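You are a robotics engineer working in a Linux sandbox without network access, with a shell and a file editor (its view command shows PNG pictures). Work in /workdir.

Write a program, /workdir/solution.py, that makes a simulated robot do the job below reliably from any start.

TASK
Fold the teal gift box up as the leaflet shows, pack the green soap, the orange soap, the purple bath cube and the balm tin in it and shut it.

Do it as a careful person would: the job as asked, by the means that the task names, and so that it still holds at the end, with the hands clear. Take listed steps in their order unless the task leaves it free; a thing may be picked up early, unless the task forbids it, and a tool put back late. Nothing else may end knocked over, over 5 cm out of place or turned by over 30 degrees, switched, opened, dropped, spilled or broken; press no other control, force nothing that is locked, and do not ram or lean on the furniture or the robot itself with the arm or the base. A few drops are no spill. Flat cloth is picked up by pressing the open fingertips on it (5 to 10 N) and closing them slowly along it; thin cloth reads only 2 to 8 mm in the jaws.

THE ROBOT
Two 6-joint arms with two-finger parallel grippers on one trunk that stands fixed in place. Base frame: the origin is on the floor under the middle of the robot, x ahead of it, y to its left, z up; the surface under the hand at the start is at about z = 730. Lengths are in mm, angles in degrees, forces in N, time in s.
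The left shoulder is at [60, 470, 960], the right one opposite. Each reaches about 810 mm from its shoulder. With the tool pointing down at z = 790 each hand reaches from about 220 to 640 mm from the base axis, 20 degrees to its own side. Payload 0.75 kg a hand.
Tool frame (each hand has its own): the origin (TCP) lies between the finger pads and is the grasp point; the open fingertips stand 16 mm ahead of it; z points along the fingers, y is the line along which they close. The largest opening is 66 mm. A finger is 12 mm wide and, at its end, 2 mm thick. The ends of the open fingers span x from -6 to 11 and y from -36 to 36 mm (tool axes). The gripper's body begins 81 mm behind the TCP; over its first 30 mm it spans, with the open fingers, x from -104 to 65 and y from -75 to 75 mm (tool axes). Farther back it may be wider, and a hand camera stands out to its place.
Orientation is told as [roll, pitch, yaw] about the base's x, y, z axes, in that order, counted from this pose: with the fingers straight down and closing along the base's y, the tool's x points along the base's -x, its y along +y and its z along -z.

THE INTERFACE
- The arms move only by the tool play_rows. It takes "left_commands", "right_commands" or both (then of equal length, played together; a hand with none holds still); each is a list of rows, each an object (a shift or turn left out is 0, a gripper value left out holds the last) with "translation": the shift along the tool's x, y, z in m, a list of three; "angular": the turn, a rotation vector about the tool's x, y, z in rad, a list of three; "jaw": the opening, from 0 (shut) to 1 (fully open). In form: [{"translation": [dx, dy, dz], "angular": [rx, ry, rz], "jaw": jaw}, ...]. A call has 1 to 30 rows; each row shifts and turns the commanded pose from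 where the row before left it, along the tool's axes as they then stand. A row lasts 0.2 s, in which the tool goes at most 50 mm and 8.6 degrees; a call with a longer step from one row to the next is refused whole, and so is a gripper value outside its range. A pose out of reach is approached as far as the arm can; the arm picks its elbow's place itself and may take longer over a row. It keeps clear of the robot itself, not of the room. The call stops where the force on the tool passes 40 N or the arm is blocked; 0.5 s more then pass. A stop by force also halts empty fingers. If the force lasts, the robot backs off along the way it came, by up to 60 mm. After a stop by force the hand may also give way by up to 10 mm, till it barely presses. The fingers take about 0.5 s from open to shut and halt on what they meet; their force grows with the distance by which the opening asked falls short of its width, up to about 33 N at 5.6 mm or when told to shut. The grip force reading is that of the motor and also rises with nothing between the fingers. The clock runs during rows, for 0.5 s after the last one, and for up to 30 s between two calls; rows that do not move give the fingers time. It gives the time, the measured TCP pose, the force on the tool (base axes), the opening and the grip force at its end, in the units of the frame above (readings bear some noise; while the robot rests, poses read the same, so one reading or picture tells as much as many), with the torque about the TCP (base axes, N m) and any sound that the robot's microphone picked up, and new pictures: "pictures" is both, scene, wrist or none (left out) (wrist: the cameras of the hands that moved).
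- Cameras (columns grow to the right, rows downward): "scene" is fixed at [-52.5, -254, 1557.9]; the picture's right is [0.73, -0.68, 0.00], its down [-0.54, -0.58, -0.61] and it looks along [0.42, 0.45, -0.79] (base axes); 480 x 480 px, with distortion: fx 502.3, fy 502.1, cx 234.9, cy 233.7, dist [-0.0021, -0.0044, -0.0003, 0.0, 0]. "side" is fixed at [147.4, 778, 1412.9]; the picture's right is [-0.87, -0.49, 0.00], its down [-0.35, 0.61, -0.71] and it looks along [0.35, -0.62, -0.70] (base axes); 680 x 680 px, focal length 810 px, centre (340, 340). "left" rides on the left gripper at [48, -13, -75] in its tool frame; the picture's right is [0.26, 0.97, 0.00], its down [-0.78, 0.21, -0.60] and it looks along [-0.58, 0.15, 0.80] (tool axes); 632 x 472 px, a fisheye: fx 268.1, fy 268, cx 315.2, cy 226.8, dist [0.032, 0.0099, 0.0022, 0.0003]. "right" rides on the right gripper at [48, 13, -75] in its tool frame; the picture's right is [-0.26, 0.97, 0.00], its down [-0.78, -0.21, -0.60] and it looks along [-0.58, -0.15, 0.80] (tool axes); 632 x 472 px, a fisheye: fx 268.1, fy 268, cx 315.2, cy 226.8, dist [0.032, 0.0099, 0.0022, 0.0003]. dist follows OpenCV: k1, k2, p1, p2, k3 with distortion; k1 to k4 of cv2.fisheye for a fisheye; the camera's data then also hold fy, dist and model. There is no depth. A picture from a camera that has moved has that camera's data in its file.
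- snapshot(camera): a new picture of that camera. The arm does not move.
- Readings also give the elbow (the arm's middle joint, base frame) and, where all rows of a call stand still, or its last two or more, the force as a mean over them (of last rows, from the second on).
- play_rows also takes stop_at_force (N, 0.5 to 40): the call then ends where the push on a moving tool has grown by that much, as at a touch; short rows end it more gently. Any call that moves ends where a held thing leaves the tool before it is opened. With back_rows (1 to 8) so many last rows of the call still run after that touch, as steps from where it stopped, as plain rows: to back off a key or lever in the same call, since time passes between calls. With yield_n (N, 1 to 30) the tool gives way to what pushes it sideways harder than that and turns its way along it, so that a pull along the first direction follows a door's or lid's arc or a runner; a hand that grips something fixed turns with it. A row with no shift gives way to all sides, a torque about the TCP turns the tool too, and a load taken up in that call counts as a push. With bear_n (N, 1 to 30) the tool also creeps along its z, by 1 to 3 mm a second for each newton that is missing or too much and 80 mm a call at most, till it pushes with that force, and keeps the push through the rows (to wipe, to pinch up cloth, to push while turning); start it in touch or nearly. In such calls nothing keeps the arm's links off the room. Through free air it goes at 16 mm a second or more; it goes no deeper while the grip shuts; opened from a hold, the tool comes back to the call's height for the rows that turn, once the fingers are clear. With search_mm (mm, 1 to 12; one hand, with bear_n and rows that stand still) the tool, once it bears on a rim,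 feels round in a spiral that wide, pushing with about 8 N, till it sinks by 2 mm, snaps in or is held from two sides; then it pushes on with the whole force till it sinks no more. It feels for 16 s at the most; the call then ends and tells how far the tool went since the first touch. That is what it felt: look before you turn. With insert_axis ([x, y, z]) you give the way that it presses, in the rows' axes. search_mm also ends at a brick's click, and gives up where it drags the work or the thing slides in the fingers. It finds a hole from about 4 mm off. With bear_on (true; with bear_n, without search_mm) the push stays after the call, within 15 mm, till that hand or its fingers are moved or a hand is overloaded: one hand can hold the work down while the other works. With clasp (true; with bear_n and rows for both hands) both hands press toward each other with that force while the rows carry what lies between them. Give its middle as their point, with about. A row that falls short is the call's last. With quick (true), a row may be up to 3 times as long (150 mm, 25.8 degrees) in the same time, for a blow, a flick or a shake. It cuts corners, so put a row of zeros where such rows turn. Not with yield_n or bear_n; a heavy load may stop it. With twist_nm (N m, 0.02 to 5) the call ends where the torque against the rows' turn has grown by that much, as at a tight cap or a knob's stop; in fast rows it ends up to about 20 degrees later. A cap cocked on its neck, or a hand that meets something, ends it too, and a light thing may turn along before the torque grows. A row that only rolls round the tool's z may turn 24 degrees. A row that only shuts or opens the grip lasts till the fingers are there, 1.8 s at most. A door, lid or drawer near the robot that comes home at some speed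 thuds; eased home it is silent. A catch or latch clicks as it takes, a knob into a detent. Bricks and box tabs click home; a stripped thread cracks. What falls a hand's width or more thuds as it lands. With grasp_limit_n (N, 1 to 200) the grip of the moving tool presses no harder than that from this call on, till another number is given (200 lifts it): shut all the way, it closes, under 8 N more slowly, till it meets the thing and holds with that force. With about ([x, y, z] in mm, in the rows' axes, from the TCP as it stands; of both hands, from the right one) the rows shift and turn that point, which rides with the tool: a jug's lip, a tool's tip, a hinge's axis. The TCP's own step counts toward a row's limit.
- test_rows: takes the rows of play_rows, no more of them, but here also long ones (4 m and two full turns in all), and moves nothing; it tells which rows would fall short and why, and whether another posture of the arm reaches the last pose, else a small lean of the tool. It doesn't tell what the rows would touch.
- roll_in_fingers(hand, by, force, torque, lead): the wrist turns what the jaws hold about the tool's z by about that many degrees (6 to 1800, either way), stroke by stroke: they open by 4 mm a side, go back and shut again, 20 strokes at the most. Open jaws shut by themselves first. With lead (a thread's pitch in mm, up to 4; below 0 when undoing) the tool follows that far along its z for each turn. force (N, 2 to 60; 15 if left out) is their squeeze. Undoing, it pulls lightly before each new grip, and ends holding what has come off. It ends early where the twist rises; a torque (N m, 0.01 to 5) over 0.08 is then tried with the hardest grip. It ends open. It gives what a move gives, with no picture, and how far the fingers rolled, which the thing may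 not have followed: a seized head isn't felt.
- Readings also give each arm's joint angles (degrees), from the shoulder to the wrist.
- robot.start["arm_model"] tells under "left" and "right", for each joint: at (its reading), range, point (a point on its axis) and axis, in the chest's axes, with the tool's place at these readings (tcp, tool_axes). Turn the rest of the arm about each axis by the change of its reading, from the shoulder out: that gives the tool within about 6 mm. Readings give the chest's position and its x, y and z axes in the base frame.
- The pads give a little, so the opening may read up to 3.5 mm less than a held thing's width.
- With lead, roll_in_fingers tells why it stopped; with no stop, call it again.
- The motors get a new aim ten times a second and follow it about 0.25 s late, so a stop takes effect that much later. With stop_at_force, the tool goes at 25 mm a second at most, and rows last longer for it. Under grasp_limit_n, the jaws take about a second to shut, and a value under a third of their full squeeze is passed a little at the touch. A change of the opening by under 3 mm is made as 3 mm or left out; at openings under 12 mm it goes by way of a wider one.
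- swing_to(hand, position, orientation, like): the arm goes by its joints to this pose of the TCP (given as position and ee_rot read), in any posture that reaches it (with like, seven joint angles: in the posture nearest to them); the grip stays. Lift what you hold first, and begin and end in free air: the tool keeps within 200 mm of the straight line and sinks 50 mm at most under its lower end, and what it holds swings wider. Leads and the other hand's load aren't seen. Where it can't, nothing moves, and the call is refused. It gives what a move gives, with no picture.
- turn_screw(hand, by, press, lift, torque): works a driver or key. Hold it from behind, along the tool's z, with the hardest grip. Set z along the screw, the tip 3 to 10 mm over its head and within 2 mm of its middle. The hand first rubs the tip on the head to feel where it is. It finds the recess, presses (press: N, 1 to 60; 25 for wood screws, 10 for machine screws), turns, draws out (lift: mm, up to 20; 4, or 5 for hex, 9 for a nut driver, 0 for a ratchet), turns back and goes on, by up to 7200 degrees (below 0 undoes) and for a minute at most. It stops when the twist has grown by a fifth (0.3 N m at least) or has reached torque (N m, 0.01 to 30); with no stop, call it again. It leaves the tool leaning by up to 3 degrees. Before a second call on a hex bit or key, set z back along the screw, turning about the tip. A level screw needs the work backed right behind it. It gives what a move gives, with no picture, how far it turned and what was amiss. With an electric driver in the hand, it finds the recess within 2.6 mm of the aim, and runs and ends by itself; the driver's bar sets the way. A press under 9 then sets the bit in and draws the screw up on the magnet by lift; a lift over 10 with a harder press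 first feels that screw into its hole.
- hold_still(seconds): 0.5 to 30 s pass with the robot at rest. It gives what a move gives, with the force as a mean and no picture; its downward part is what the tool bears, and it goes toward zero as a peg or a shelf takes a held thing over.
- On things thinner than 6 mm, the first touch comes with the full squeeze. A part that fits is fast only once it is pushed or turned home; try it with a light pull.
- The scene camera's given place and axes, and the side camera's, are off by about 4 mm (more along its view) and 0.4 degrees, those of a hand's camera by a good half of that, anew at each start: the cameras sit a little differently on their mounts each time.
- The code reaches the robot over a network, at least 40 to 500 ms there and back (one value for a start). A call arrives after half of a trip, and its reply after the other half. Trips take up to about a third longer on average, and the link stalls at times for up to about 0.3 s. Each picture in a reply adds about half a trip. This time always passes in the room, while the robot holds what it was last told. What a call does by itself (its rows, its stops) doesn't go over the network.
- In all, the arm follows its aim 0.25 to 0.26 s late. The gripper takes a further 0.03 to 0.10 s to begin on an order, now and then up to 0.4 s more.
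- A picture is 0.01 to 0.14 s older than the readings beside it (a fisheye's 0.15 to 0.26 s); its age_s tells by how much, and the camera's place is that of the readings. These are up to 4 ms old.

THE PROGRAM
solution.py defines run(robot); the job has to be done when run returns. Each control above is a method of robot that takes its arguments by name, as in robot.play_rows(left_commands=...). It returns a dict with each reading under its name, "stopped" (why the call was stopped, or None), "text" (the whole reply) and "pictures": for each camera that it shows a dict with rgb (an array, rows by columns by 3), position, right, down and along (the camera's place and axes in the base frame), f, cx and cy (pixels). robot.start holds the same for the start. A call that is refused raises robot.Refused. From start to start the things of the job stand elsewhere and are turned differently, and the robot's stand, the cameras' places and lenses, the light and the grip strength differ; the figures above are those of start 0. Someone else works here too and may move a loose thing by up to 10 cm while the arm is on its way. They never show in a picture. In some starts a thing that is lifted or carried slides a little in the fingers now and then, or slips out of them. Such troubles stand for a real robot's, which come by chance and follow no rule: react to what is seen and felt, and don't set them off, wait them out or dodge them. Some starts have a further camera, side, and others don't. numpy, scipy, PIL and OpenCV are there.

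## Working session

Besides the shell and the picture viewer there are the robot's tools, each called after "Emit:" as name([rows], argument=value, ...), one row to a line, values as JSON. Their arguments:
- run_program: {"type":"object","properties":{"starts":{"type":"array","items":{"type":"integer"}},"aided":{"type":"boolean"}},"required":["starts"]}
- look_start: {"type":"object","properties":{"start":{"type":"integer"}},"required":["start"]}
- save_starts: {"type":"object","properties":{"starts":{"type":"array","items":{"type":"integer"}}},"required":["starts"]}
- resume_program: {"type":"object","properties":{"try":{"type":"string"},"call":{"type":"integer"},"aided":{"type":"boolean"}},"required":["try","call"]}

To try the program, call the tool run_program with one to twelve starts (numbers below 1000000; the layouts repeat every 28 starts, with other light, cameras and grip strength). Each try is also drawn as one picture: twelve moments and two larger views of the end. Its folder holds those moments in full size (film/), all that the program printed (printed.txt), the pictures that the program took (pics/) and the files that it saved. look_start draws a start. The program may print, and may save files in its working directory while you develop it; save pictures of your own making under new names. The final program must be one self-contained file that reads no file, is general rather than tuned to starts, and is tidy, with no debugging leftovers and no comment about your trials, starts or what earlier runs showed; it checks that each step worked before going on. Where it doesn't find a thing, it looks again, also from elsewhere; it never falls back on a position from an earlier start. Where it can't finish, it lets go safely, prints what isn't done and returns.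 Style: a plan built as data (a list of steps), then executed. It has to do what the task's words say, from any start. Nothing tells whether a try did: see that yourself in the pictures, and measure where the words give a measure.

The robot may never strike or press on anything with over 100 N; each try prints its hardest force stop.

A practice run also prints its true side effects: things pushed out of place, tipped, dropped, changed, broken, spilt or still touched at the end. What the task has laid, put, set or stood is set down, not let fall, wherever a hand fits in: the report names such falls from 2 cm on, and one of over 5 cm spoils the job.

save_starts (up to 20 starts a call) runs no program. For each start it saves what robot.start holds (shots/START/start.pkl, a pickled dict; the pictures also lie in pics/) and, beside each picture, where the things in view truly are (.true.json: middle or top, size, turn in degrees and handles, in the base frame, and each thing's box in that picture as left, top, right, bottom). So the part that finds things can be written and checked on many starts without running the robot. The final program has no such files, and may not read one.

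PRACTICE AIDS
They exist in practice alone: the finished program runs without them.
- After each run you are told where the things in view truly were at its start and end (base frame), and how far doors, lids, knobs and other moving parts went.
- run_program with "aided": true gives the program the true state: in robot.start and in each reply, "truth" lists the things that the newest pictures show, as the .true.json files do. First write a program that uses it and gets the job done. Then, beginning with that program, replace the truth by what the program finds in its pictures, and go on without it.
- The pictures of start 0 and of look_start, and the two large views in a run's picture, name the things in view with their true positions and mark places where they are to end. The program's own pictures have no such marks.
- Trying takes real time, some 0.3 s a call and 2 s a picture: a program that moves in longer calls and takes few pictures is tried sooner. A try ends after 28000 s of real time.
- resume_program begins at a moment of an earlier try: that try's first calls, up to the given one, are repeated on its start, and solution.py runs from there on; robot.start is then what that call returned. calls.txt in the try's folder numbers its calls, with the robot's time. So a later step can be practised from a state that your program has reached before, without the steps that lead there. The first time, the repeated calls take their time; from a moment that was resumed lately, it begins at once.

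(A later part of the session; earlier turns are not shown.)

Emit:
run_program(starts=[62,66,72,67,70], aided=true)

```text
start 62: the program ran to its end; ended at 1594 s after 688 calls; force stops 0; side effects: none; picture: runs/068_start62/film.png
truly, at the start (base frame, mm): teal gift box middle [325.0, 149.0, 731.0], turned -97.0 degrees; green soap middle [378.0, -237.0, 747.0], turned -139.0 degrees; teal gift box inside top [327.0, 149.0, 732.0], turned -97.0 degrees; orange soap middle [259.0, -222.0, 747.0], turned -146.0 degrees; purple bath cube middle [309.0, -289.0, 747.0], turned -137.0 degrees; balm tin middle [327.0, -170.0, 747.0], turned -143.0 degrees; bamboo soap board middle [318.0, -229.0, 734.0], turned -143.0 degrees; teal gift box right side middle [310.0, 32.0, 731.0], turned to -0.0 degrees (shut 90.0, open 0.0); teal gift box back wall middle [411.0, 138.0, 731.0], turned to -0.0 degrees (shut 90.0, open 0.0); teal gift box right back ear middle [395.0, 21.0, 731.0], turned to 0.0 degrees (shut 90.0, open 0.0); teal gift box front wall middle [239.0, 160.0, 731.0], turned to -0.0 degrees (shut 90.0, open 0.0); teal gift box right front ear middle [224.0, 43.0, 731.0], turned to -0.0 degrees (shut 90.0, open 0.0); teal gift box wall top middle [210.0, 164.0, 731.0], turned to -0.0 degrees (shut 90.0, open 0.0); teal gift box lid middle [494.0, 127.0, 731.0], turned to -0.0 degrees (shut 90.0, open 0.0); teal gift box right lid wing middle [483.0, 20.0, 731.0], turned to 0.0 degrees (shut 90.0, open 0.0); teal gift box left side middle [341.0, 266.0, 731.0], turned to -0.0 degrees (shut 90.0, open 0.0)
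truly, at the end (base frame, mm): teal gift box middle [337.0, 186.0, 731.0], turned 0.0 degrees; green soap middle [309.0, 170.0, 741.0], turned -88.0 degrees; teal gift box inside top [337.0, 187.0, 732.0], turned 0.0 degrees; orange soap middle [372.0, 167.0, 741.0], turned 89.0 degrees; purple bath cube middle [309.0, 220.0, 741.0], turned 89.0 degrees; balm tin middle [368.0, 223.0, 741.0], turned 37.0 degrees; teal gift box wall top middle [337.0, 128.0, 785.0], turned to 94.8 degrees (shut 90.0, open 0.0); teal gift box left lid wing middle [249.0, 189.0, 764.0], turned to 88.2 degrees (shut 90.0, open 0.0); teal gift box lid middle [337.0, 191.0, 784.0], turned to 93.6 degrees (shut 90.0, open 0.0); teal gift box left front ear middle [275.0, 129.0, 758.0], turned to 89.6 degrees (shut 90.0, open 0.0); teal gift box left side middle [246.0, 186.0, 758.0], turned to 90.1 degrees (shut 90.0, open 0.0); teal gift box lid flap middle [337.0, 134.0, 759.0], turned to 86.3 degrees (shut 90.0, open 0.0); teal gift box inner wall middle [337.0, 131.0, 758.0], turned to 84.4 degrees (shut 90.0, open 0.0); teal gift box front wall middle [337.0, 126.0, 758.0], turned to 89.5 degrees (shut 90.0, open 0.0); teal gift box left back ear middle [275.0, 243.0, 758.0], turned to 89.5 degrees (shut 90.0, open 0.0); teal gift box back wall middle [337.0, 246.0, 758.0], turned to 87.8 degrees (shut 90.0, open 0.0)
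truly, parts that move: teal gift box right side turns from 90 (shut) to 0 (open) degrees: -0 at the start, -0 to 145.9 on the way, 89.8 at the end; teal gift box back wall turns from 90 (shut) to 0 (open) degrees: -0 at the start, -2.8 to 90.5 on the way, 87.8 at the end; teal gift box right back ear turns from 90 (shut) to 0 (open) degrees: 0 at the start, -10.7 to 147.1 on the way, 89.5 at the end; teal gift box front wall turns from 90 (shut) to 0 (open) degrees: -0 at the start, -1.1 to 90.5 on the way, 89.5 at the end; teal gift box right front ear turns from 90 (shut) to 0 (open) degrees: -0 at the start, -10.5 to 146.4 on the way, 89.6 at the end; teal gift box wall top turns from 90 (shut) to 0 (open) degrees: -0 at the start, -2.3 to 96.9 on the way, 94.8 at the end; teal gift box lid turns from 90 (shut) to 0 (open) degrees: -0 at the start, -9.2 to 93.6 on the way, 93.6 at the end; teal gift box right lid wing turns from 90 (shut) to 0 (open) degrees: 0 at the start, 0 to 154.9 on the way, 90.1 at the end
stand up the right lid wing: a pose is out of the left arm's reach
The box is folded, packed and shut.

start 66: the program ran to its end; ended at 1839 s after 824 calls; force stops 1, the hardest at 40 N; side effects: none; picture: runs/068_start66/film.png
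truly, at the start (base frame, mm): teal gift box middle [433.0, 150.0, 731.0], turned 178.0 degrees; green soap middle [415.0, -200.0, 747.0], turned -35.0 degrees; teal gift box inside top [432.0, 149.0, 732.0], turned 178.0 degrees; orange soap middle [430.0, -320.0, 747.0], turned -42.0 degrees; purple bath cube middle [482.0, -254.0, 747.0], turned -33.0 degrees; balm tin middle [363.0, -266.0, 747.0], turned -39.0 degrees; teal gift box right back ear middle [312.0, 68.0, 731.0], turned to 0.0 degrees (shut 90.0, open 0.0); bamboo soap board middle [422.0, -260.0, 734.0], turned -39.0 degrees; teal gift box back wall middle [430.0, 63.0, 731.0], turned to -0.0 degrees (shut 90.0, open 0.0); teal gift box right lid wing middle [319.0, -19.0, 731.0], turned to 0.0 degrees (shut 90.0, open 0.0); teal gift box right side middle [315.0, 154.0, 731.0], turned to -0.0 degrees (shut 90.0, open 0.0); teal gift box lid middle [427.0, -19.0, 731.0], turned to -0.0 degrees (shut 90.0, open 0.0); teal gift box right front ear middle [318.0, 241.0, 731.0], turned to -0.0 degrees (shut 90.0, open 0.0); teal gift box lid flap middle [424.0, -98.0, 731.0], turned to -0.0 degrees (shut 90.0, open 0.0); teal gift box front wall middle [435.0, 237.0, 731.0], turned to -0.0 degrees (shut 90.0, open 0.0); teal gift box left back ear middle [547.0, 60.0, 731.0], turned to 0.0 degrees (shut 90.0, open 0.0)
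truly, at the end (base frame, mm): teal gift box middle [339.0, 96.0, 731.0], turned -16.0 degrees; green soap middle [308.0, 84.0, 741.0], turned -107.0 degrees; teal gift box inside top [339.0, 97.0, 732.0], turned -16.0 degrees; orange soap middle [371.0, 77.0, 741.0], turned -102.0 degrees; purple bath cube middle [325.0, 137.0, 741.0], turned -107.0 degrees; balm tin middle [383.0, 120.0, 741.0], turned -11.0 degrees; teal gift box left side middle [251.0, 120.0, 758.0], turned to 89.8 degrees (shut 90.0, open 0.0); teal gift box left lid wing middle [282.0, 230.0, 829.0], turned to 79.6 degrees (shut 90.0, open 0.0); teal gift box wall top middle [323.0, 40.0, 785.0], turned to 94.7 degrees (shut 90.0, open 0.0); teal gift box left back ear middle [295.0, 168.0, 758.0], turned to 88.3 degrees (shut 90.0, open 0.0); teal gift box front wall middle [323.0, 38.0, 758.0], turned to 89.5 degrees (shut 90.0, open 0.0); teal gift box inner wall middle [324.0, 43.0, 758.0], turned to 84.5 degrees (shut 90.0, open 0.0); bamboo soap board middle [423.0, -260.0, 734.0], turned -39.0 degrees; teal gift box lid flap middle [377.0, 230.0, 876.0], turned to 87.8 degrees (shut 90.0, open 0.0); teal gift box lid middle [374.0, 219.0, 816.0], turned to 13.4 degrees (shut 90.0, open 0.0); teal gift box back wall middle [360.0, 172.0, 750.0], turned to 44.0 degrees (shut 90.0, open 0.0)
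truly, parts that move: teal gift box right back ear turns from 90 (shut) to 0 (open) degrees: 0 at the start, -11.6 to 149.2 on the way, 87.7 at the end; teal gift box back wall turns from 90 (shut) to 0 (open) degrees: -0 at the start, -2.5 to 90.6 on the way, 44 at the end; teal gift box right lid wing turns from 90 (shut) to 0 (open) degrees: 0 at the start, 0 to 157.6 on the way, 90.3 at the end; teal gift box right side turns from 90 (shut) to 0 (open) degrees: -0 at the start, -0 to 146.3 on the way, 90.2 at the end; teal gift box lid turns from 90 (shut) to 0 (open) degrees: -0 at the start, -13.8 to 41.9 on the way, 13.4 at the end; teal gift box right front ear turns from 90 (shut) to 0 (open) degrees: -0 at the start, -11.4 to 147.2 on the way, 89.6 at the end; teal gift box lid flap turns from 90 (shut) to 0 (open) degrees: -0 at the start, -0 to 146.9 on the way, 87.8 at the end; teal gift box front wall turns from 90 (shut) to 0 (open) degrees: -0 at the start, -1.6 to 90.6 on the way, 89.5 at the end
pack the balm tin: the right arm was stopped
shut the lid: the left hand is held off its place
shut the lid: the box isn't found
shut the lid: the left hand is held off its place
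shut the lid: the box isn't found
Not done: shut the lid

start 72: the program ran to its end; ended at 2191 s after 985 calls; force stops 0; side effects: none; picture: runs/068_start72/film.png
truly, at the start (base frame, mm): teal gift box middle [381.0, 276.0, 731.0], turned 39.0 degrees; green soap middle [395.0, -92.0, 747.0], turned 70.0 degrees; teal gift box inside top [380.0, 277.0, 732.0], turned 39.0 degrees; orange soap middle [507.0, -47.0, 747.0], turned 63.0 degrees; purple bath cube middle [430.0, -13.0, 747.0], turned 72.0 degrees; balm tin middle [472.0, -126.0, 747.0], turned 66.0 degrees; teal gift box left side middle [290.0, 202.0, 731.0], turned to -0.0 degrees (shut 90.0, open 0.0); teal gift box front wall middle [436.0, 209.0, 731.0], turned to -0.0 degrees (shut 90.0, open 0.0); teal gift box left front ear middle [344.0, 135.0, 731.0], turned to -0.0 degrees (shut 90.0, open 0.0); teal gift box wall top middle [454.0, 186.0, 731.0], turned to 0.0 degrees (shut 90.0, open 0.0); teal gift box inner wall middle [473.0, 164.0, 731.0], turned to 0.0 degrees (shut 90.0, open 0.0); teal gift box back wall middle [326.0, 343.0, 731.0], turned to -0.0 degrees (shut 90.0, open 0.0); teal gift box left back ear middle [236.0, 268.0, 731.0], turned to 0.0 degrees (shut 90.0, open 0.0); teal gift box right side middle [473.0, 351.0, 731.0], turned to -0.0 degrees (shut 90.0, open 0.0); teal gift box right front ear middle [527.0, 283.0, 731.0], turned to -0.0 degrees (shut 90.0, open 0.0); teal gift box right back ear middle [418.0, 417.0, 731.0], turned to 0.0 degrees (shut 90.0, open 0.0)
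truly, at the end (base frame, mm): teal gift box middle [347.0, 182.0, 731.0], turned 0.0 degrees; green soap middle [318.0, 173.0, 741.0], turned -91.0 degrees; teal gift box inside top [347.0, 184.0, 732.0], turned 0.0 degrees; orange soap middle [378.0, 164.0, 741.0], turned 89.0 degrees; purple bath cube middle [316.0, 216.0, 741.0], turned 179.0 degrees; balm tin middle [380.0, 218.0, 741.0], turned 125.0 degrees; teal gift box wall top middle [347.0, 125.0, 785.0], turned to 91.9 degrees (shut 90.0, open 0.0); teal gift box left lid wing middle [261.0, 186.0, 764.0], turned to 91.9 degrees (shut 90.0, open 0.0); teal gift box lid middle [348.0, 188.0, 784.0], turned to 93.2 degrees (shut 90.0, open 0.0); teal gift box left front ear middle [285.0, 126.0, 758.0], turned to 89.6 degrees (shut 90.0, open 0.0); teal gift box left side middle [256.0, 183.0, 758.0], turned to 89.6 degrees (shut 90.0, open 0.0); teal gift box lid flap middle [347.0, 131.0, 760.0], turned to 86.6 degrees (shut 90.0, open 0.0); teal gift box inner wall middle [347.0, 128.0, 758.0], turned to 87.3 degrees (shut 90.0, open 0.0); teal gift box front wall middle [347.0, 123.0, 758.0], turned to 89.5 degrees (shut 90.0, open 0.0); teal gift box left back ear middle [286.0, 240.0, 758.0], turned to 89.5 degrees (shut 90.0, open 0.0); teal gift box back wall middle [348.0, 243.0, 758.0], turned to 87.8 degrees (shut 90.0, open 0.0)
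truly, parts that move: teal gift box left side turns from 90 (shut) to 0 (open) degrees: -0 at the start, -0 to 145.2 on the way, 89.6 at the end; teal gift box front wall turns from 90 (shut) to 0 (open) degrees: -0 at the start, -3.1 to 90.5 on the way, 89.5 at the end; teal gift box left front ear turns from 90 (shut) to 0 (open) degrees: -0 at the start, -9 to 149.2 on the way, 89.6 at the end; teal gift box wall top turns from 90 (shut) to 0 (open) degrees: 0 at the start, -73.8 to 93.3 on the way, 91.9 at the end; teal gift box inner wall turns from 90 (shut) to 0 (open) degrees: 0 at the start, 0 to 139.9 on the way, 87.3 at the end; teal gift box back wall turns from 90 (shut) to 0 (open) degrees: -0 at the start, -2.6 to 90.5 on the way, 87.8 at the end; teal gift box left back ear turns from 90 (shut) to 0 (open) degrees: 0 at the start, -9.3 to 151.5 on the way, 89.5 at the end; teal gift box right side turns from 90 (shut) to 0 (open) degrees: -0 at the start, -0 to 146.5 on the way, 90.2 at the end
roll the front wall over and lock it: the right hand is held off its place
stand up the right lid wing: a pose is out of the left arm's reach
The box is folded, packed and shut.

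start 67: the program ran to its end; ended at 1670 s after 755 calls; force stops 0; side effects: none; picture: runs/068_start67/film.png
truly, at the start (base frame, mm): teal gift box middle [409.0, 167.0, 731.0], turned -56.0 degrees; green soap middle [559.0, -174.0, 747.0], turned -132.0 degrees; teal gift box inside top [410.0, 168.0, 732.0], turned -56.0 degrees; orange soap middle [438.0, -174.0, 747.0], turned -139.0 degrees; purple bath cube middle [497.0, -234.0, 747.0], turned -130.0 degrees; balm tin middle [500.0, -114.0, 747.0], turned -136.0 degrees; teal gift box front wall middle [337.0, 119.0, 731.0], turned to -0.0 degrees (shut 90.0, open 0.0); teal gift box wall top middle [312.0, 102.0, 731.0], turned to -0.0 degrees (shut 90.0, open 0.0); teal gift box inner wall middle [288.0, 86.0, 731.0], turned to -0.0 degrees (shut 90.0, open 0.0); teal gift box right front ear middle [402.0, 21.0, 731.0], turned to -0.0 degrees (shut 90.0, open 0.0); teal gift box right side middle [474.0, 69.0, 731.0], turned to -0.0 degrees (shut 90.0, open 0.0); bamboo soap board middle [499.0, -174.0, 734.0], turned -136.0 degrees; teal gift box left front ear middle [271.0, 217.0, 731.0], turned to -0.0 degrees (shut 90.0, open 0.0); teal gift box left side middle [343.0, 265.0, 731.0], turned to -0.0 degrees (shut 90.0, open 0.0); teal gift box back wall middle [481.0, 215.0, 731.0], turned to -0.0 degrees (shut 90.0, open 0.0); teal gift box right back ear middle [546.0, 117.0, 731.0], turned to 0.0 degrees (shut 90.0, open 0.0)
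truly, at the end (base frame, mm): teal gift box middle [342.0, 185.0, 731.0], turned 1.0 degrees; green soap middle [313.0, 173.0, 741.0], turned -88.0 degrees; teal gift box inside top [342.0, 187.0, 732.0], turned 1.0 degrees; teal gift box left lid wing middle [255.0, 186.0, 764.0], turned to 90.7 degrees (shut 90.0, open 0.0); teal gift box lid middle [342.0, 191.0, 784.0], turned to 93.4 degrees (shut 90.0, open 0.0); teal gift box left side middle [251.0, 183.0, 758.0], turned to 89.6 degrees (shut 90.0, open 0.0); teal gift box wall top middle [343.0, 128.0, 785.0], turned to 92.6 degrees (shut 90.0, open 0.0); teal gift box left back ear middle [278.0, 241.0, 758.0], turned to 89.5 degrees (shut 90.0, open 0.0); teal gift box lid flap middle [343.0, 134.0, 760.0], turned to 86.5 degrees (shut 90.0, open 0.0); teal gift box inner wall middle [343.0, 131.0, 758.0], turned to 86.6 degrees (shut 90.0, open 0.0); teal gift box front wall middle [344.0, 126.0, 758.0], turned to 89.5 degrees (shut 90.0, open 0.0); teal gift box back wall middle [341.0, 246.0, 758.0], turned to 87.8 degrees (shut 90.0, open 0.0); teal gift box right front ear middle [405.0, 129.0, 758.0], turned to 89.6 degrees (shut 90.0, open 0.0); teal gift box right back ear middle [403.0, 244.0, 758.0], turned to 89.5 degrees (shut 90.0, open 0.0); teal gift box right lid wing middle [429.0, 190.0, 764.0], turned to 90.5 degrees (shut 90.0, open 0.0); teal gift box right side middle [433.0, 188.0, 758.0], turned to 89.7 degrees (shut 90.0, open 0.0)
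truly, parts that move: teal gift box front wall turns from 90 (shut) to 0 (open) degrees: -0 at the start, -2.3 to 90.5 on the way, 89.5 at the end; teal gift box wall top turns from 90 (shut) to 0 (open) degrees: -0 at the start, -2.5 to 93.9 on the way, 92.6 at the end; teal gift box inner wall turns from 90 (shut) to 0 (open) degrees: -0 at the start, -0 to 138.3 on the way, 86.6 at the end; teal gift box right front ear turns from 90 (shut) to 0 (open) degrees: -0 at the start, -11.9 to 148 on the way, 89.6 at the end; teal gift box right side turns from 90 (shut) to 0 (open) degrees: -0 at the start, -0 to 146.6 on the way, 89.7 at the end; teal gift box left front ear turns from 90 (shut) to 0 (open) degrees: -0 at the start, -8.5 to 150.7 on the way, 89.6 at the end; teal gift box left side turns from 90 (shut) to 0 (open) degrees: -0 at the start, -0 to 145 on the way, 89.6 at the end; teal gift box back wall turns from 90 (shut) to 0 (open) degrees: -0 at the start, -1.8 to 90.5 on the way, 87.8 at the end
stand up the left lid wing: the jaws didn't shut on the card
The box is folded, packed and shut.

start 70: the program ran to its end; ended at 1606 s after 739 calls; force stops 0; side effects: none; picture: runs/068_start70/film.png
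truly, at the start (base frame, mm): teal gift box middle [367.0, 320.0, 731.0], turned -107.0 degrees; green soap middle [360.0, -62.0, 747.0], turned 18.0 degrees; teal gift box inside top [368.0, 320.0, 732.0], turned -107.0 degrees; orange soap middle [463.0, -123.0, 747.0], turned 11.0 degrees; purple bath cube middle [443.0, -41.0, 747.0], turned 20.0 degrees; balm tin middle [380.0, -143.0, 747.0], turned 14.0 degrees; bamboo soap board middle [412.0, -92.0, 734.0], turned 14.0 degrees; teal gift box right side middle [333.0, 207.0, 731.0], turned to -0.0 degrees (shut 90.0, open 0.0); teal gift box right back ear middle [416.0, 183.0, 731.0], turned to 0.0 degrees (shut 90.0, open 0.0); teal gift box right front ear middle [250.0, 232.0, 731.0], turned to -0.0 degrees (shut 90.0, open 0.0); teal gift box back wall middle [450.0, 295.0, 731.0], turned to -0.0 degrees (shut 90.0, open 0.0); teal gift box right lid wing middle [502.0, 168.0, 731.0], turned to 0.0 degrees (shut 90.0, open 0.0); teal gift box front wall middle [284.0, 345.0, 731.0], turned to -0.0 degrees (shut 90.0, open 0.0); teal gift box wall top middle [256.0, 354.0, 731.0], turned to -0.0 degrees (shut 90.0, open 0.0); teal gift box lid middle [530.0, 271.0, 731.0], turned to -0.0 degrees (shut 90.0, open 0.0); teal gift box inner wall middle [228.0, 362.0, 731.0], turned to -0.0 degrees (shut 90.0, open 0.0)
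truly, at the end (base frame, mm): teal gift box middle [333.0, 187.0, 731.0], turned 1.0 degrees; green soap middle [305.0, 170.0, 741.0], turned 90.0 degrees; teal gift box inside top [333.0, 189.0, 732.0], turned 1.0 degrees; orange soap middle [368.0, 168.0, 741.0], turned 90.0 degrees; purple bath cube middle [303.0, 221.0, 741.0], turned -178.0 degrees; balm tin middle [363.0, 224.0, 741.0], turned 74.0 degrees; teal gift box wall top middle [334.0, 130.0, 785.0], turned to 90.1 degrees (shut 90.0, open 0.0); teal gift box left lid wing middle [246.0, 189.0, 764.0], turned to 89.6 degrees (shut 90.0, open 0.0); teal gift box left front ear middle [272.0, 129.0, 758.0], turned to 89.6 degrees (shut 90.0, open 0.0); teal gift box lid middle [333.0, 193.0, 784.0], turned to 93.2 degrees (shut 90.0, open 0.0); teal gift box left side middle [242.0, 186.0, 758.0], turned to 89.6 degrees (shut 90.0, open 0.0); teal gift box lid flap middle [334.0, 136.0, 760.0], turned to 86.7 degrees (shut 90.0, open 0.0); teal gift box inner wall middle [334.0, 133.0, 758.0], turned to 89.1 degrees (shut 90.0, open 0.0); teal gift box front wall middle [334.0, 128.0, 758.0], turned to 89.5 degrees (shut 90.0, open 0.0); teal gift box left back ear middle [270.0, 244.0, 758.0], turned to 89.5 degrees (shut 90.0, open 0.0); teal gift box back wall middle [333.0, 248.0, 758.0], turned to 87.8 degrees (shut 90.0, open 0.0)
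truly, parts that move: teal gift box right side turns from 90 (shut) to 0 (open) degrees: -0 at the start, -0 to 144.1 on the way, 89.5 at the end; teal gift box right back ear turns from 90 (shut) to 0 (open) degrees: 0 at the start, -7 to 149.9 on the way, 89.5 at the end; teal gift box right front ear turns from 90 (shut) to 0 (open) degrees: -0 at the start, -6.8 to 148.9 on the way, 89.6 at the end; teal gift box back wall turns from 90 (shut) to 0 (open) degrees: -0 at the start, -2.7 to 90.4 on the way, 87.8 at the end; teal gift box right lid wing turns from 90 (shut) to 0 (open) degrees: 0 at the start, 0 to 159.7 on the way, 91.2 at the end; teal gift box front wall turns from 90 (shut) to 0 (open) degrees: -0 at the start, -3.6 to 90.5 on the way, 89.5 at the end; teal gift box wall top turns from 90 (shut) to 0 (open) degrees: -0 at the start, -2.2 to 91.5 on the way, 90.1 at the end; teal gift box lid turns from 90 (shut) to 0 (open) degrees: -0 at the start, -1.9 to 93.2 on the way, 93.2 at the end
stand up the left side: the jaws didn't shut on the card
pack the green soap: the green soap has slipped out
The box is folded, packed and shut.
```

```bash
cd /workdir && grep -n "##\|FAILED\|LOST\|MISS\|!!" runs/068_start66/trace.txt | cut -c1-200 | tail -42
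```

```text
653:665 t1420    look l shut_lid>inspect:1108 0.12 LOST rbe=85 lbe=88 bw=88/44 lid=85/14~11 flap=88~9 rlw=90 llw=86/81 @339 186 -0 moved[0. 0. 0.] err[ 4.4 87.6 16.8]
655:667 t1424    look l shut_lid>inspect:1108 0.47 LOST rbe=85/88 lbe=88 bw=88/44 lid=85/14~13 flap=88~12 rlw=90 llw=86/81 @339 186 -0 moved[0. 0. 0.] err[ 4.4 87.6 16.8]
657:669 t1430    look l shut_lid>inspect:1108 0.40 LOST rbe=85/88 lbe=88 bw=88/44 lid=85/14~16 flap=88~14 rlw=90 llw=86/81 @339 186 -0 moved[0. 0. 0.] err[ 4.4 87.6 16.8]
658:669 t1430 FAILED Failed("the box isn't found") ['shut_lid:1827', 'inspect:1118']
661:672 t1438    look l regain>inspect:1108 0.30 LOST rbe=85/88 lbe=88 bw=88/44 lid=85/14~17 flap=88~16 rlw=90 llw=86/81 @339 186 -0 moved[0. 0. 0.] err[ 4.4 87.6 16.8]
663:674 t1444    look l regain>inspect:1108 0.20 LOST rbe=85 lbe=88 bw=88/44 lid=85/14~19 flap=88~18 rlw=90 llw=86/81 @339 186 -0 moved[0. 0. 0.] err[ 4.4 87.6 16.8]
665:676 t1451    look l regain>inspect:1108 0.63  rbe=85/88 lbe=88 bw=88/44 lid=23/14~3 flap=105/88~17 rlw=90 llw=86/81 @368 214 -16 moved[ 28.6  28.1 -16.3] err[ 32.9 115.8   0.5] MISS
667:678 t1456    look l regain>inspect:1108 0.87  rbe=85/88 lbe=88 bw=88/44 lid=75/14~3 flap=88~20 rlw=90 llw=86/81 @290 168 -16 moved[-77.9 -46.    0.1] err[-45.   69.7   0.6] MISS
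669:680 t1461    look l regain>inspect:1108 0.00 LOST rbe=85 lbe=88 bw=88/44 lid=75/14~3 flap=88~20 rlw=90 llw=86/81 @290 168 -16 moved[0. 0. 0.] err[-45.   69.7   0.6]
671:682 t1469    look l regain>inspect:1108 0.04 LOST rbe=85 lbe=88 bw=88/44 lid=75/14~3 flap=88~20 rlw=90 llw=86/81 @290 168 -16 moved[0. 0. 0.] err[-45.   69.7   0.6]
672:682 t1469 ## shut the lid | rbe=85 lbe=88 bw=88/44 lid=75/14~3 flap=88~20 rlw=90 llw=86/81 @290 168 -16
678:690 t1494    look l shut_lid>inspect:1108 0.41 LOST rbe=85/88 lbe=88 bw=52/43~10 lid=48/15~10 flap=42/88~12 rlw=90 llw=86/81 @290 168 -16 moved[0. 0. 0.] err[-41.  100.7  -3.4]
680:692 t1503    look l shut_lid>inspect:1108 0.18 LOST rbe=85/88 lbe=88 bw=52/43~13 lid=48/15~13 flap=42/88~14 rlw=90 llw=86/81 @290 168 -16 moved[0. 0. 0.] err[-41.  100.7  -3.4]
682:694 t1508    look l shut_lid>inspect:1108 0.34 LOST rbe=85 lbe=88 bw=52/43~15 lid=48/15~15 flap=42/88~16 rlw=90 llw=86/81 @290 168 -16 moved[0. 0. 0.] err[-41.  100.7  -3.4]
684:696 t1515    look l shut_lid>inspect:1108 0.63  rbe=85/88 lbe=88 bw=35/43 lid=24/15~3 flap=45/88 rlw=90 llw=86/81 @343 63 -13 moved[  52.8 -104.7    3.7] err[11.8 -3.9  0.3] MISS
686:698 t1522    look l shut_lid>inspect:1108 0.39 LOST rbe=85/88 lbe=88 bw=35/43 lid=24/15~3 flap=45/88 rlw=90 llw=86/81 @343 63 -13 moved[0. 0. 0.] err[11.8 -3.9  0.3]
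688:700 t1531    look l shut_lid>inspect:1108 0.88  rbe=85/88 lbe=88 bw=42/43 lid=17/15 flap=58/88~3 rlw=89 llw=86/81 @331 65 -13 moved[-11.4   1.9  -0.2] err[ 0.4 -2.   0.1] MISS
689:700 t1531 ## shut the lid | rbe=85/88 lbe=88 bw=42/43 lid=17/15 flap=58/88~3 rlw=89 llw=86/81 @331 65 -13
691:702 t1541    look l pinch>approach>approach:1126 0.71  rbe=85/88 lbe=88 bw=43 lid=15 flap=59/88 rlw=90 llw=86 @331 65 -13 moved[-0.6  0.4  0.2] err[-0.2 -1.6  0.3] MISS
700:711 t1555    look l tuck_flap>make_room>inspect:1108 0.74  rbe=85/88 lbe=88 bw=43 lid=15 flap=59/88~30 rlw=90 llw=86/81 @336 183 0 moved[-4.7  1.4  0.1] err[-3.9 -0.6  0. ] MISS
702:713 t1559    look l tuck_flap>make_room>inspect:1108 0.87  rbe=85/88 lbe=88 bw=43 lid=15 flap=78/88 rlw=90 llw=86/81 @337 184 -0 moved[ 0.7  0.9 -0.1] err[-3.2  0.3 -0. ] MISS
705:716 t1571    look r hold>approach>approach:1126 0.74  rbe=85/88 lbe=88 bw=43 lid=15 flap=80/88 rlw=90 llw=86 @338 183 0 moved[ 1.2 -1.5  0. ] err[-2.  -1.2  0. ] MISS
718:728 t1598 FAILED Failed('the left hand is held off its place') ['shut_lid:1816', 'tuck_flap:1795', 'through:1787', 'check_place:856']
726:736 t1617    look l regain>inspect:1108 0.73  rbe=85/88 lbe=88 bw=44 lid=19 flap=88 rlw=90 llw=86/80~30 @358 160 -16 moved[ 19.7 -22.5 -16.1] err[ 3.7 -1.7  0.9] MISS
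729:738 t1625 ## shut the lid | rbe=85 lbe=87 bw=44 lid=19 flap=88 rlw=90 llw=80 @356 159 -16
757:767 t1695    look l shut_lid>swing_lid>inspect:1108 0.92  rbe=88 lbe=88 bw=42 flap=108/86 rlw=90 llw=80 @347 152 -16 moved[ 0.9 -0.5  0. ] err[-0.6 -0.2  0.8] MISS
758:767 t1695 ## shut the lid | rbe=88 lbe=88 bw=42 flap=108/86 rlw=90 llw=80 @347 152 -16
769:778 t1715    look l tuck_flap>make_room>inspect:1108 0.80  rbe=88 lbe=87 bw=42 flap=108/86 rlw=90 llw=80 @344 185 -0 moved[1.9 1.8 0.2] err[ 2.  -1.7  0.8] MISS
771:780 t1720    look l tuck_flap>make_room>inspect:1108 0.88  rbe=88 lbe=87 bw=42 flap=108/86 rlw=90 llw=80 @344 186 -0 moved[-0.2  0.9 -0. ] err[ 1.8 -0.8  0.8] MISS
774:783 t1730    look r hold>approach>approach:1126 0.76  rbe=88 lbe=87 bw=42 flap=108/86 rlw=90 llw=80 @342 185 -1 moved[-2.1 -1.2 -0.4] err[-0.3 -2.   0.5] MISS
794:805 t1786    look l shut_lid>inspect:1108 0.14 LOST rbe=88 lbe=87 bw=88/44 lid=85/13~7 flap=88~3 rlw=90 llw=80 @342 185 -1 moved[0. 0. 0.] err[ 2.7 89.  15.5]
796:807 t1790    look l shut_lid>inspect:1108 0.42 LOST rbe=88 lbe=87 bw=88/44 lid=85/13~11 flap=88~9 rlw=90 llw=80 @342 185 -1 moved[0. 0. 0.] err[ 2.7 89.  15.5]
798:809 t1796    look l shut_lid>inspect:1108 0.40 LOST rbe=88 lbe=87 bw=88/44 lid=85/13~13 flap=88~12 rlw=90 llw=80 @342 185 -1 moved[0. 0. 0.] err[ 2.7 89.  15.5]
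800:811 t1800    look l shut_lid>inspect:1108 0.47 LOST rbe=88 lbe=87 bw=88/44 lid=85/13~16 flap=88~14 rlw=90 llw=80 @342 185 -1 moved[0. 0. 0.] err[ 2.7 89.  15.5]
801:811 t1800 FAILED Failed("the box isn't found") ['shut_lid:1827', 'inspect:1118']
804:814 t1808    look l regain>inspect:1108 0.31 LOST rbe=88 lbe=87 bw=88/44 lid=85/13~17 flap=88~16 rlw=90 llw=80 @342 185 -1 moved[0. 0. 0.] err[ 2.7 89.  15.5]
806:816 t1813    look l regain>inspect:1108 0.21 LOST rbe=88 lbe=87 bw=88/44 lid=85/13~19 flap=88~18 rlw=90 llw=80 @342 185 -1 moved[0. 0. 0.] err[ 2.7 89.  15.5]
808:818 t1819    look l regain>inspect:1108 0.64  rbe=88 lbe=87 bw=88/44 lid=23/13~3 flap=105/88~17 rlw=90 llw=80 @369 213 -15 moved[ 27.6  27.8 -14.8] err[ 30.3 116.8   0.7] MISS
810:820 t1824    look l regain>inspect:1108 0.87  rbe=88 lbe=87 bw=88/44 lid=73/13~4 flap=88~20 rlw=90 llw=80 @293 168 -15 moved[-76.  -44.8   0.1] err[-45.7  72.    0.7] MISS
812:822 t1829    look l regain>inspect:1108 0.00 LOST rbe=88 lbe=87 bw=88/44 lid=73/13~4 flap=88~20 rlw=90 llw=80 @293 168 -15 moved[0. 0. 0.] err[-45.7  72.    0.7]
814:824 t1838    look l regain>inspect:1108 0.08 LOST rbe=88 lbe=87 bw=88/44 lid=73/13~4 flap=88~20 rlw=90 llw=80 @293 168 -15 moved[0. 0. 0.] err[-45.7  72.    0.7]
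815:824 t1838 ## end rbe=88 lbe=87 bw=88/44 lid=73/13~4 flap=88~20 rlw=90 llw=80 @293 168 -15
```

View /workdir/runs/068_start66/film.png

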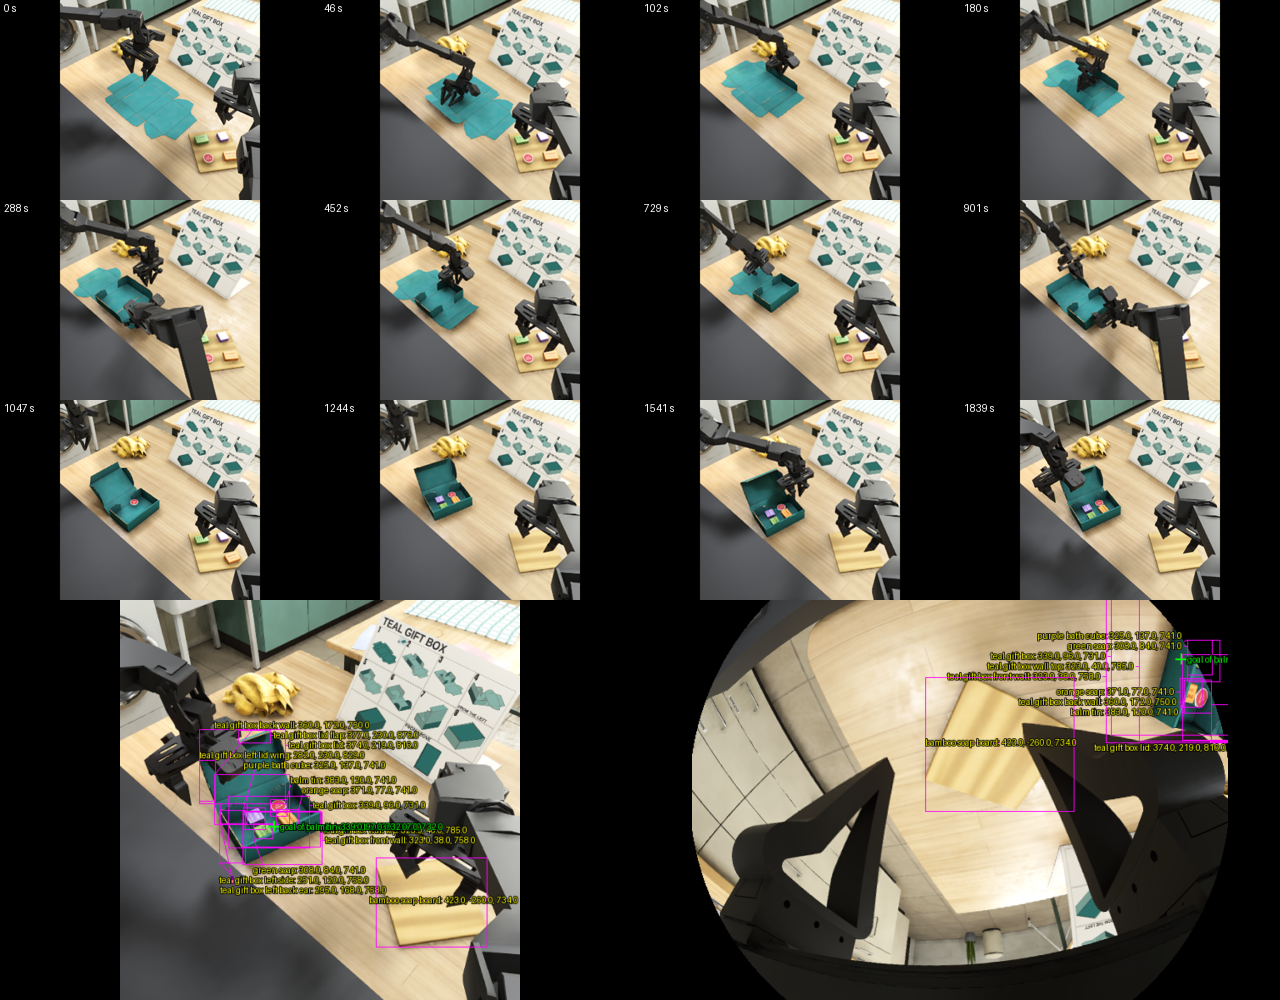

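```bash
cd /workdir && python3 dev/tr.py 068_66 | cut -c1-170 | sed -n 14,42p; python3 dev/tr.py 068_66 578 664 | cut -c1-190
```

```text
279 look l press_tabs>approach>approach 0.81 ls=89 fw=89/90 wt=56/54 iw=125 @335 150 -0 err[-1.3 -1.7 0.6] TILT2
292 ## right lid wing | @337 150 -0
322 ## right lid wing | rlw=21 @422 173 2
336 ## right lid wing | rlw=85 @419 174 1
349 ## left lid wing | rlw=93 @417 173 2
365 ## left lid wing | llw=21~3 @421 170 0
380 ## lid flap | llw=88/86 @423 172 1
395 ## lid flap | flap=22~3 @420 173 0
409 ## raise the back wall | flap=61 @423 171 1
447 ## balm tin | bw=40 @341 104 -0
457 R take:1977 10 [30 -372 24][1 -11 -122] e[4 2 21] F[-2 -1 6] w50.4 !! r10 force on the tool passed its limit at 40
457 FAILED Failed('the right arm was stopped') ['pack:2023', 'take:1977', 'move:851', 'follow:848']
462 ## balm tin | @342 101 -0
482 ## balm tin | @339 100 -0
497 ## purple bath cube | @342 99 -1
517 ## orange soap | @343 99 -0
536 ## green soap | @341 99 -0
555 ## look the packing over | @343 99 -0
558 ## shut the lid | @342 99 -0
586 FAILED Failed('the left hand is held off its place') ['shut_lid:1816', 'tuck_flap:1795', 'through:1787', 'check_place:856']
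594 look l regain>inspect 0.26 LOST bw=52/44~15 lid=40/18~18 flap=50/80~18 @338 184 0 err[-15.6 21.7 17. ]
598 ## shut the lid | bw=43 lid=18 flap=80 @354 159 -17
623 ## shut the lid | rlw=89 @350 154 -17
663 look l shut_lid>inspect 0.08 LOST bw=88/44 lid=85/14~7 flap=88~3 llw=86/81 @339 186 -0 err[4.4 87.6 16.8]
665 look l shut_lid>inspect 0.12 LOST bw=88/44 lid=85/14~11 flap=88~9 llw=86/81 @339 186 -0 err[4.4 87.6 16.8]
667 look l shut_lid>inspect 0.47 LOST bw=88/44 lid=85/14~13 flap=88~12 llw=86/81 @339 186 -0 err[4.4 87.6 16.8]
669 look l shut_lid>inspect 0.40 LOST bw=88/44 lid=85/14~16 flap=88~14 llw=86/81 @339 186 -0 err[4.4 87.6 16.8]
669 FAILED Failed("the box isn't found") ['shut_lid:1827', 'inspect']
672 look l regain>inspect 0.30 LOST bw=88/44 lid=85/14~17 flap=88~16 llw=86/81 @339 186 -0 err[4.4 87.6 16.8]
578 R tuck_flap>hold_front>hold:1140 3 [-28 -49 59][0 -68 90] e[0 2 4] F[-1 -2 18] w65.7
579 L tuck_flap>push_lid>tr 16 [40 237 75][-50 0 0] e[0 1 -1] F[1 1 4] w0.0
580 L shut_lid>tuck_flap>push_lid:1769 5 [40 193 87][-50 0 0] e[0 1 -1] F[9 4 -7] w0.0
581 L shut_lid>tuck_flap>push_lid:1773 9 [40 103 142][-50 0 0] e[0 0 0] F[1 2 -6] w0.0
582 L shut_lid>tuck_flap>push_lid:1773 8 [41 36 137][-48 0 0] e[1 0 1] F[-8 5 4] w0.0
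583 L shut_lid>tuck_flap>push_lid:1773 8 [48 1 121][-45 -1 1] e[8 2 15] F[-10 16 22] w0.0
584 L shut_lid>tuck_flap>push_lid:1776 7 [42 -23 127][-44 0 1] e[2 1 -2] F[1 2 -7] w65.7
585 L shut_lid>tuck_flap>through:1786 22 [43 -5 100][-15 -1 0] e[3 -3 10] F[3 -3 2] w55.3
586 L shut_lid>tuck_flap>through:1786 8 [46 -9 73][8 -1 0] e[6 5 11] F[-8 14 18] w54.3
586 FAILED Failed('the left hand is held off its place') ['shut_lid:1816', 'tuck_flap:1795', 'through:1787', 'check_place:856']
587 L regain>let_go:2088 3 [45 -9 69][8 0 0] e[-1 0 -4] F[2 -4 -2] w65.9
588 L regain>let_go>withdraw 6 [45 -12 159][8 -1 0] e[-1 0 0] F[1 0 -5] w65.9
589 R regain>let_go:2088 3 [-27 -50 57][5 -68 85] e[0 0 0] F[-1 0 -1] w65.7
590 R regain>let_go>withdraw 7 [-25 -74 157][3 -67 86] e[2 -1 -2] F[3 5 -5] w65.5
591 L regain>park:895 15 [-8 246 200][0 0 0] e[1 -1 0] F[0 -1 5] w65.9
592 R regain>park:895 28 [-28 -474 203][0 0 0] e[1 0 3] F[8 6 -1] w65.5
593 L regain>inspect>tr 8 [-34 100 223][0 0 0] e[-2 0 0] F[-6 5 -4] w65.9
594 look l regain>inspect 0.26 LOST bw=52/44~15 lid=40/18~18 flap=50/80~18 @338 184 0 moved[0. 0. 0.] err[-15.6 21.7 17. ]
595 L regain>inspect>tr 18 [-1 52 253][0 0 -90] e[-1 0 0] F[-7 6 -2] w65.9
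596 look l regain>inspect 0.84 bw=43/44 lid=19 flap=78/80 @354 159 -17 moved[15.9 -24.5 -17. ] err[0.3 -2.8 0.1]
597 L regain>inspect>tr 8 [94 135 234][0 0 -73] e[-1 1 -1] F[-12 3 -4] w65.9
598 look l regain>inspect 0.79 @354 159 -17 moved[0.2 0.2 -0. ] err[0.5 -2.5 0. ]
598 ## shut the lid | @354 159 -17
599 L app>park:895 16 [-102 252 200][0 0 17] e[0 0 0] F[1 0 5] w65.9
600 R approach>app 30 [-10 -52 96][0 -62 90] e[0 -1 -1] F[-1 -11 4] w65.5
601 R approach>app 1 [-10 -52 96][0 -62 90] e[0 -1 -1] F[0 -9 4] w65.5
602 look r hold>approach>approach 0.89 @354 160 -17 moved[-0.5 0.4 0.1] err[-0. -2.1 0.1]
603 R swing_lid>hold_front>hold:1137 1 [-9 -52 96][0 -62 90] e[0 -1 0] F[0 -7 4] w65.5
604 R hold_front>hold>settle 6 [-10 -52 62][0 -62 90] e[0 -1 -1] F[-2 -6 4] w65.5
605 R swing_lid>hold_front>hold:1139 3 [-10 -50 59][0 -62 90] e[0 1 4] F[-1 -8 10] w65.5
606 R swing_lid>hold_front>hold:1140 3 [-10 -50 58][0 -62 90] e[0 1 4] F[-1 -3 17] w65.5
607 L approach>app 19 [88 88 147][0 -13 90] e[1 0 0] F[3 -1 4] w40.0
608 look l swing_lid>approach>approach 0.72 @354 161 -17 moved[-0.5 0.9 0.1] err[-0.5 -1.2 0.2]
609 L shut_lid>swing_lid>settle 5 [88 94 121][0 -13 90] e[1 -1 1] F[1 -1 3] w40.0
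610 L shut_lid>swing_lid:1725 4 [87 99 99][0 -13 90] e[0 0 0] F[2 -1 4] w40.0
611 L shut_lid>swing_lid>grip_card 4 [87 101 95][0 -13 90] e[-1 2 -3] F[-4 2 1] w0.8
612 L shut_lid>swing_lid:1732 4 [87 114 94][0 -1 90] e[0 -1 -2] F[14 -4 -4] w0.8
613 L shut_lid>swing_lid:1732 4 [87 127 89][0 12 90] e[0 -1 -2] F[2 -1 2] w0.8
614 L shut_lid>swing_lid:1732 4 [87 139 81][0 24 90] e[0 -2 -1] F[1 -1 1] w0.8
616 L shut_lid>swing_lid:1734 6 [86 116 93][0 1 90] e[-1 0 -3] F[-9 3 -1] w0.8
617 L shut_lid>swing_lid>release 2 [87 116 93][0 1 90] e[-1 0 -2] F[-8 2 1] w25.8
618 L shut_lid>swing_lid:1736 2 [86 116 149][0 1 90] e[-1 -1 -2] F[0 0 -6] w25.8
619 R shut_lid>swing_lid>withdraw 6 [-9 -78 117][0 -62 90] e[1 0 -3] F[2 9 -6] w65.5
620 R inspect>tr>park:895 30 [89 -444 202][0 0 17] e[0 0 3] F[6 7 -1] w65.5
621 R inspect>tr>park:895 1 [89 -444 202][0 0 17] e[0 0 3] F[5 6 -2] w65.5
622 L swing_lid>inspect>tr 26 [14 134 183][0 0 -73] e[0 0 0] F[12 -2 0] w65.8
623 look l shut_lid>swing_lid>inspect 0.91 rlw=89 @350 154 -17 moved[-3.3 -7.3 0.1] err[0.3 -1.4 0.3]
623 ## shut the lid | @350 154 -17
624 L approach>app 12 [91 -2 79][0 0 -90] e[0 -1 0] F[1 -1 4] w24.2
625 look l pinch>approach>approach 0.88 @350 151 -17 moved[-0.6 -2.4 -0.1] err[-0.3 -3.8 0.2]
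626 L make_room>carry>pinch:1170 1 [92 0 79][0 0 -90] e[1 0 0] F[-8 5 2] w24.2
627 L carry>pinch>settle 7 [91 0 33][0 0 -90] e[0 0 0] F[1 -2 3] w24.2
628 L make_room>carry>pinch:1183 2 [90 0 33][0 0 -90] e[-1 0 0] F[-7 4 4] w0.8
629 L carry>pinch>grip_card 1 [90 0 33][0 0 -90] e[-1 0 0] F[-7 4 5] w0.8
630 L tuck_flap>make_room>carry:1265 7 [69 54 33][0 0 -74] e[-1 0 -1] F[12 -4 -5] w0.8
631 L make_room>carry>release 2 [91 1 33][0 0 -89] e[-1 2 -1] F[3 -3 -5] w25.8
632 L make_room>carry>withdraw 8 [91 1 180][0 0 -90] e[-1 1 -1] F[0 0 -5] w25.8
633 L make_room>inspect>tr 11 [-80 132 191][0 0 -90] e[0 0 0] F[6 -6 0] w65.8
634 look l tuck_flap>make_room>inspect 0.82 @341 186 0 moved[0.9 1.9 0.6] err[1.3 -2.1 1.2]
635 L make_room>inspect>tr 8 [78 132 192][0 0 -90] e[-1 0 1] F[-8 3 -1] w65.8
636 look l tuck_flap>make_room>inspect 0.89 @341 186 -0 moved[-0.4 -0.1 -0.2] err[0.9 -2.3 1. ]
637 L app>park:895 16 [-11 244 200][0 0 0] e[0 0 0] F[0 0 4] w65.8
638 R approach>app 29 [-28 -51 95][0 -68 90] e[0 0 -2] F[-5 -9 5] w65.5
639 look r hold>approach>approach 0.89 @339 186 -0 moved[-1.5 -0.1 -0.1] err[-0.6 -2.4 0.8]
640 R tuck_flap>hold_front>hold:1137 1 [-26 -51 95][0 -68 90] e[0 0 -2] F[-4 -8 5] w65.5
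641 R hold_front>hold>settle 6 [-28 -52 61][0 -68 90] e[0 -1 -2] F[-5 -7 7] w65.5
642 R tuck_flap>hold_front>hold:1139 3 [-27 -50 59][0 -68 90] e[1 1 5] F[-3 -6 9] w65.5
643 R tuck_flap>hold_front>hold:1140 3 [-27 -49 59][-1 -68 90] e[1 2 4] F[2 1 17] w65.5
644 L tuck_flap>push_lid>tr 16 [40 232 86][-50 0 0] e[0 1 -1] F[1 1 3] w0.0
645 L shut_lid>tuck_flap>push_lid:1769 5 [40 186 96][-50 0 0] e[0 0 -1] F[8 4 -8] w0.0
646 L shut_lid>tuck_flap>push_lid:1773 8 [39 100 141][-50 0 0] e[-1 0 -1] F[0 1 -6] w0.0
647 L shut_lid>tuck_flap>push_lid:1773 8 [40 32 134][-48 0 0] e[0 0 -1] F[-7 4 2] w0.0
648 L shut_lid>tuck_flap>push_lid:1773 7 [48 0 121][-45 -1 1] e[8 1 15] F[-10 15 22] w0.0
649 L shut_lid>tuck_flap>push_lid:1776 7 [41 -24 127][-44 0 0] e[1 1 -2] F[1 2 -6] w65.9
650 L shut_lid>tuck_flap>through:1786 22 [41 -3 93][-15 -1 0] e[1 -1 4] F[7 -5 0] w54.7
651 L shut_lid>tuck_flap>through:1786 8 [44 -10 69][8 -1 0] e[4 4 7] F[-8 13 14] w56.1
652 R shut_lid>tuck_flap>withdraw 6 [-27 -90 72][0 -68 90] e[1 2 -17] F[2 0 1] w65.5 !! r5 held thing left
653 L tuck_flap>withdraw>recover:801 3 [42 -12 65][8 0 0] e[2 2 3] F[-2 5 4] w55.2
654 R shut_lid>tuck_flap>withdraw 3 [-28 -90 95][-1 -69 91] e[0 3 6] F[5 8 -7] w65.5
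655 L shut_lid>tuck_flap>through:1786 15 [43 -23 72][-10 -1 0] e[3 1 5] F[8 -4 1] w63.6
656 L shut_lid>tuck_flap>through:1786 15 [43 -26 67][-6 -1 0] e[3 0 11] F[-6 8 16] w64.0
657 L shut_lid>withdraw 9 [40 -26 219][-6 -1 0] e[0 0 4] F[1 0 -6] w65.9
659 R hover>tr>park:895 30 [-27 -474 204][1 -1 0] e[1 1 5] F[7 6 0] w65.5
660 L shut_lid>hover>tr 6 [49 -50 220][-1 -1 0] e[1 0 5] F[-8 9 -3] w65.9
662 L shut_lid>inspect>tr 7 [-32 -61 159][0 -1 0] e[0 -1 0] F[7 -9 -2] w65.9
663 look l shut_lid>inspect 0.08 LOST bw=88/44 lid=85/14~7 flap=88~3 llw=86/81 @339 186 -0 moved[0. 0. 0.] err[4.4 87.6 16.8]
664 L shut_lid>inspect>tr 18 [-80 -28 190][0 0 -89] e[0 0 1] F[6 -8 0] w65.9
```

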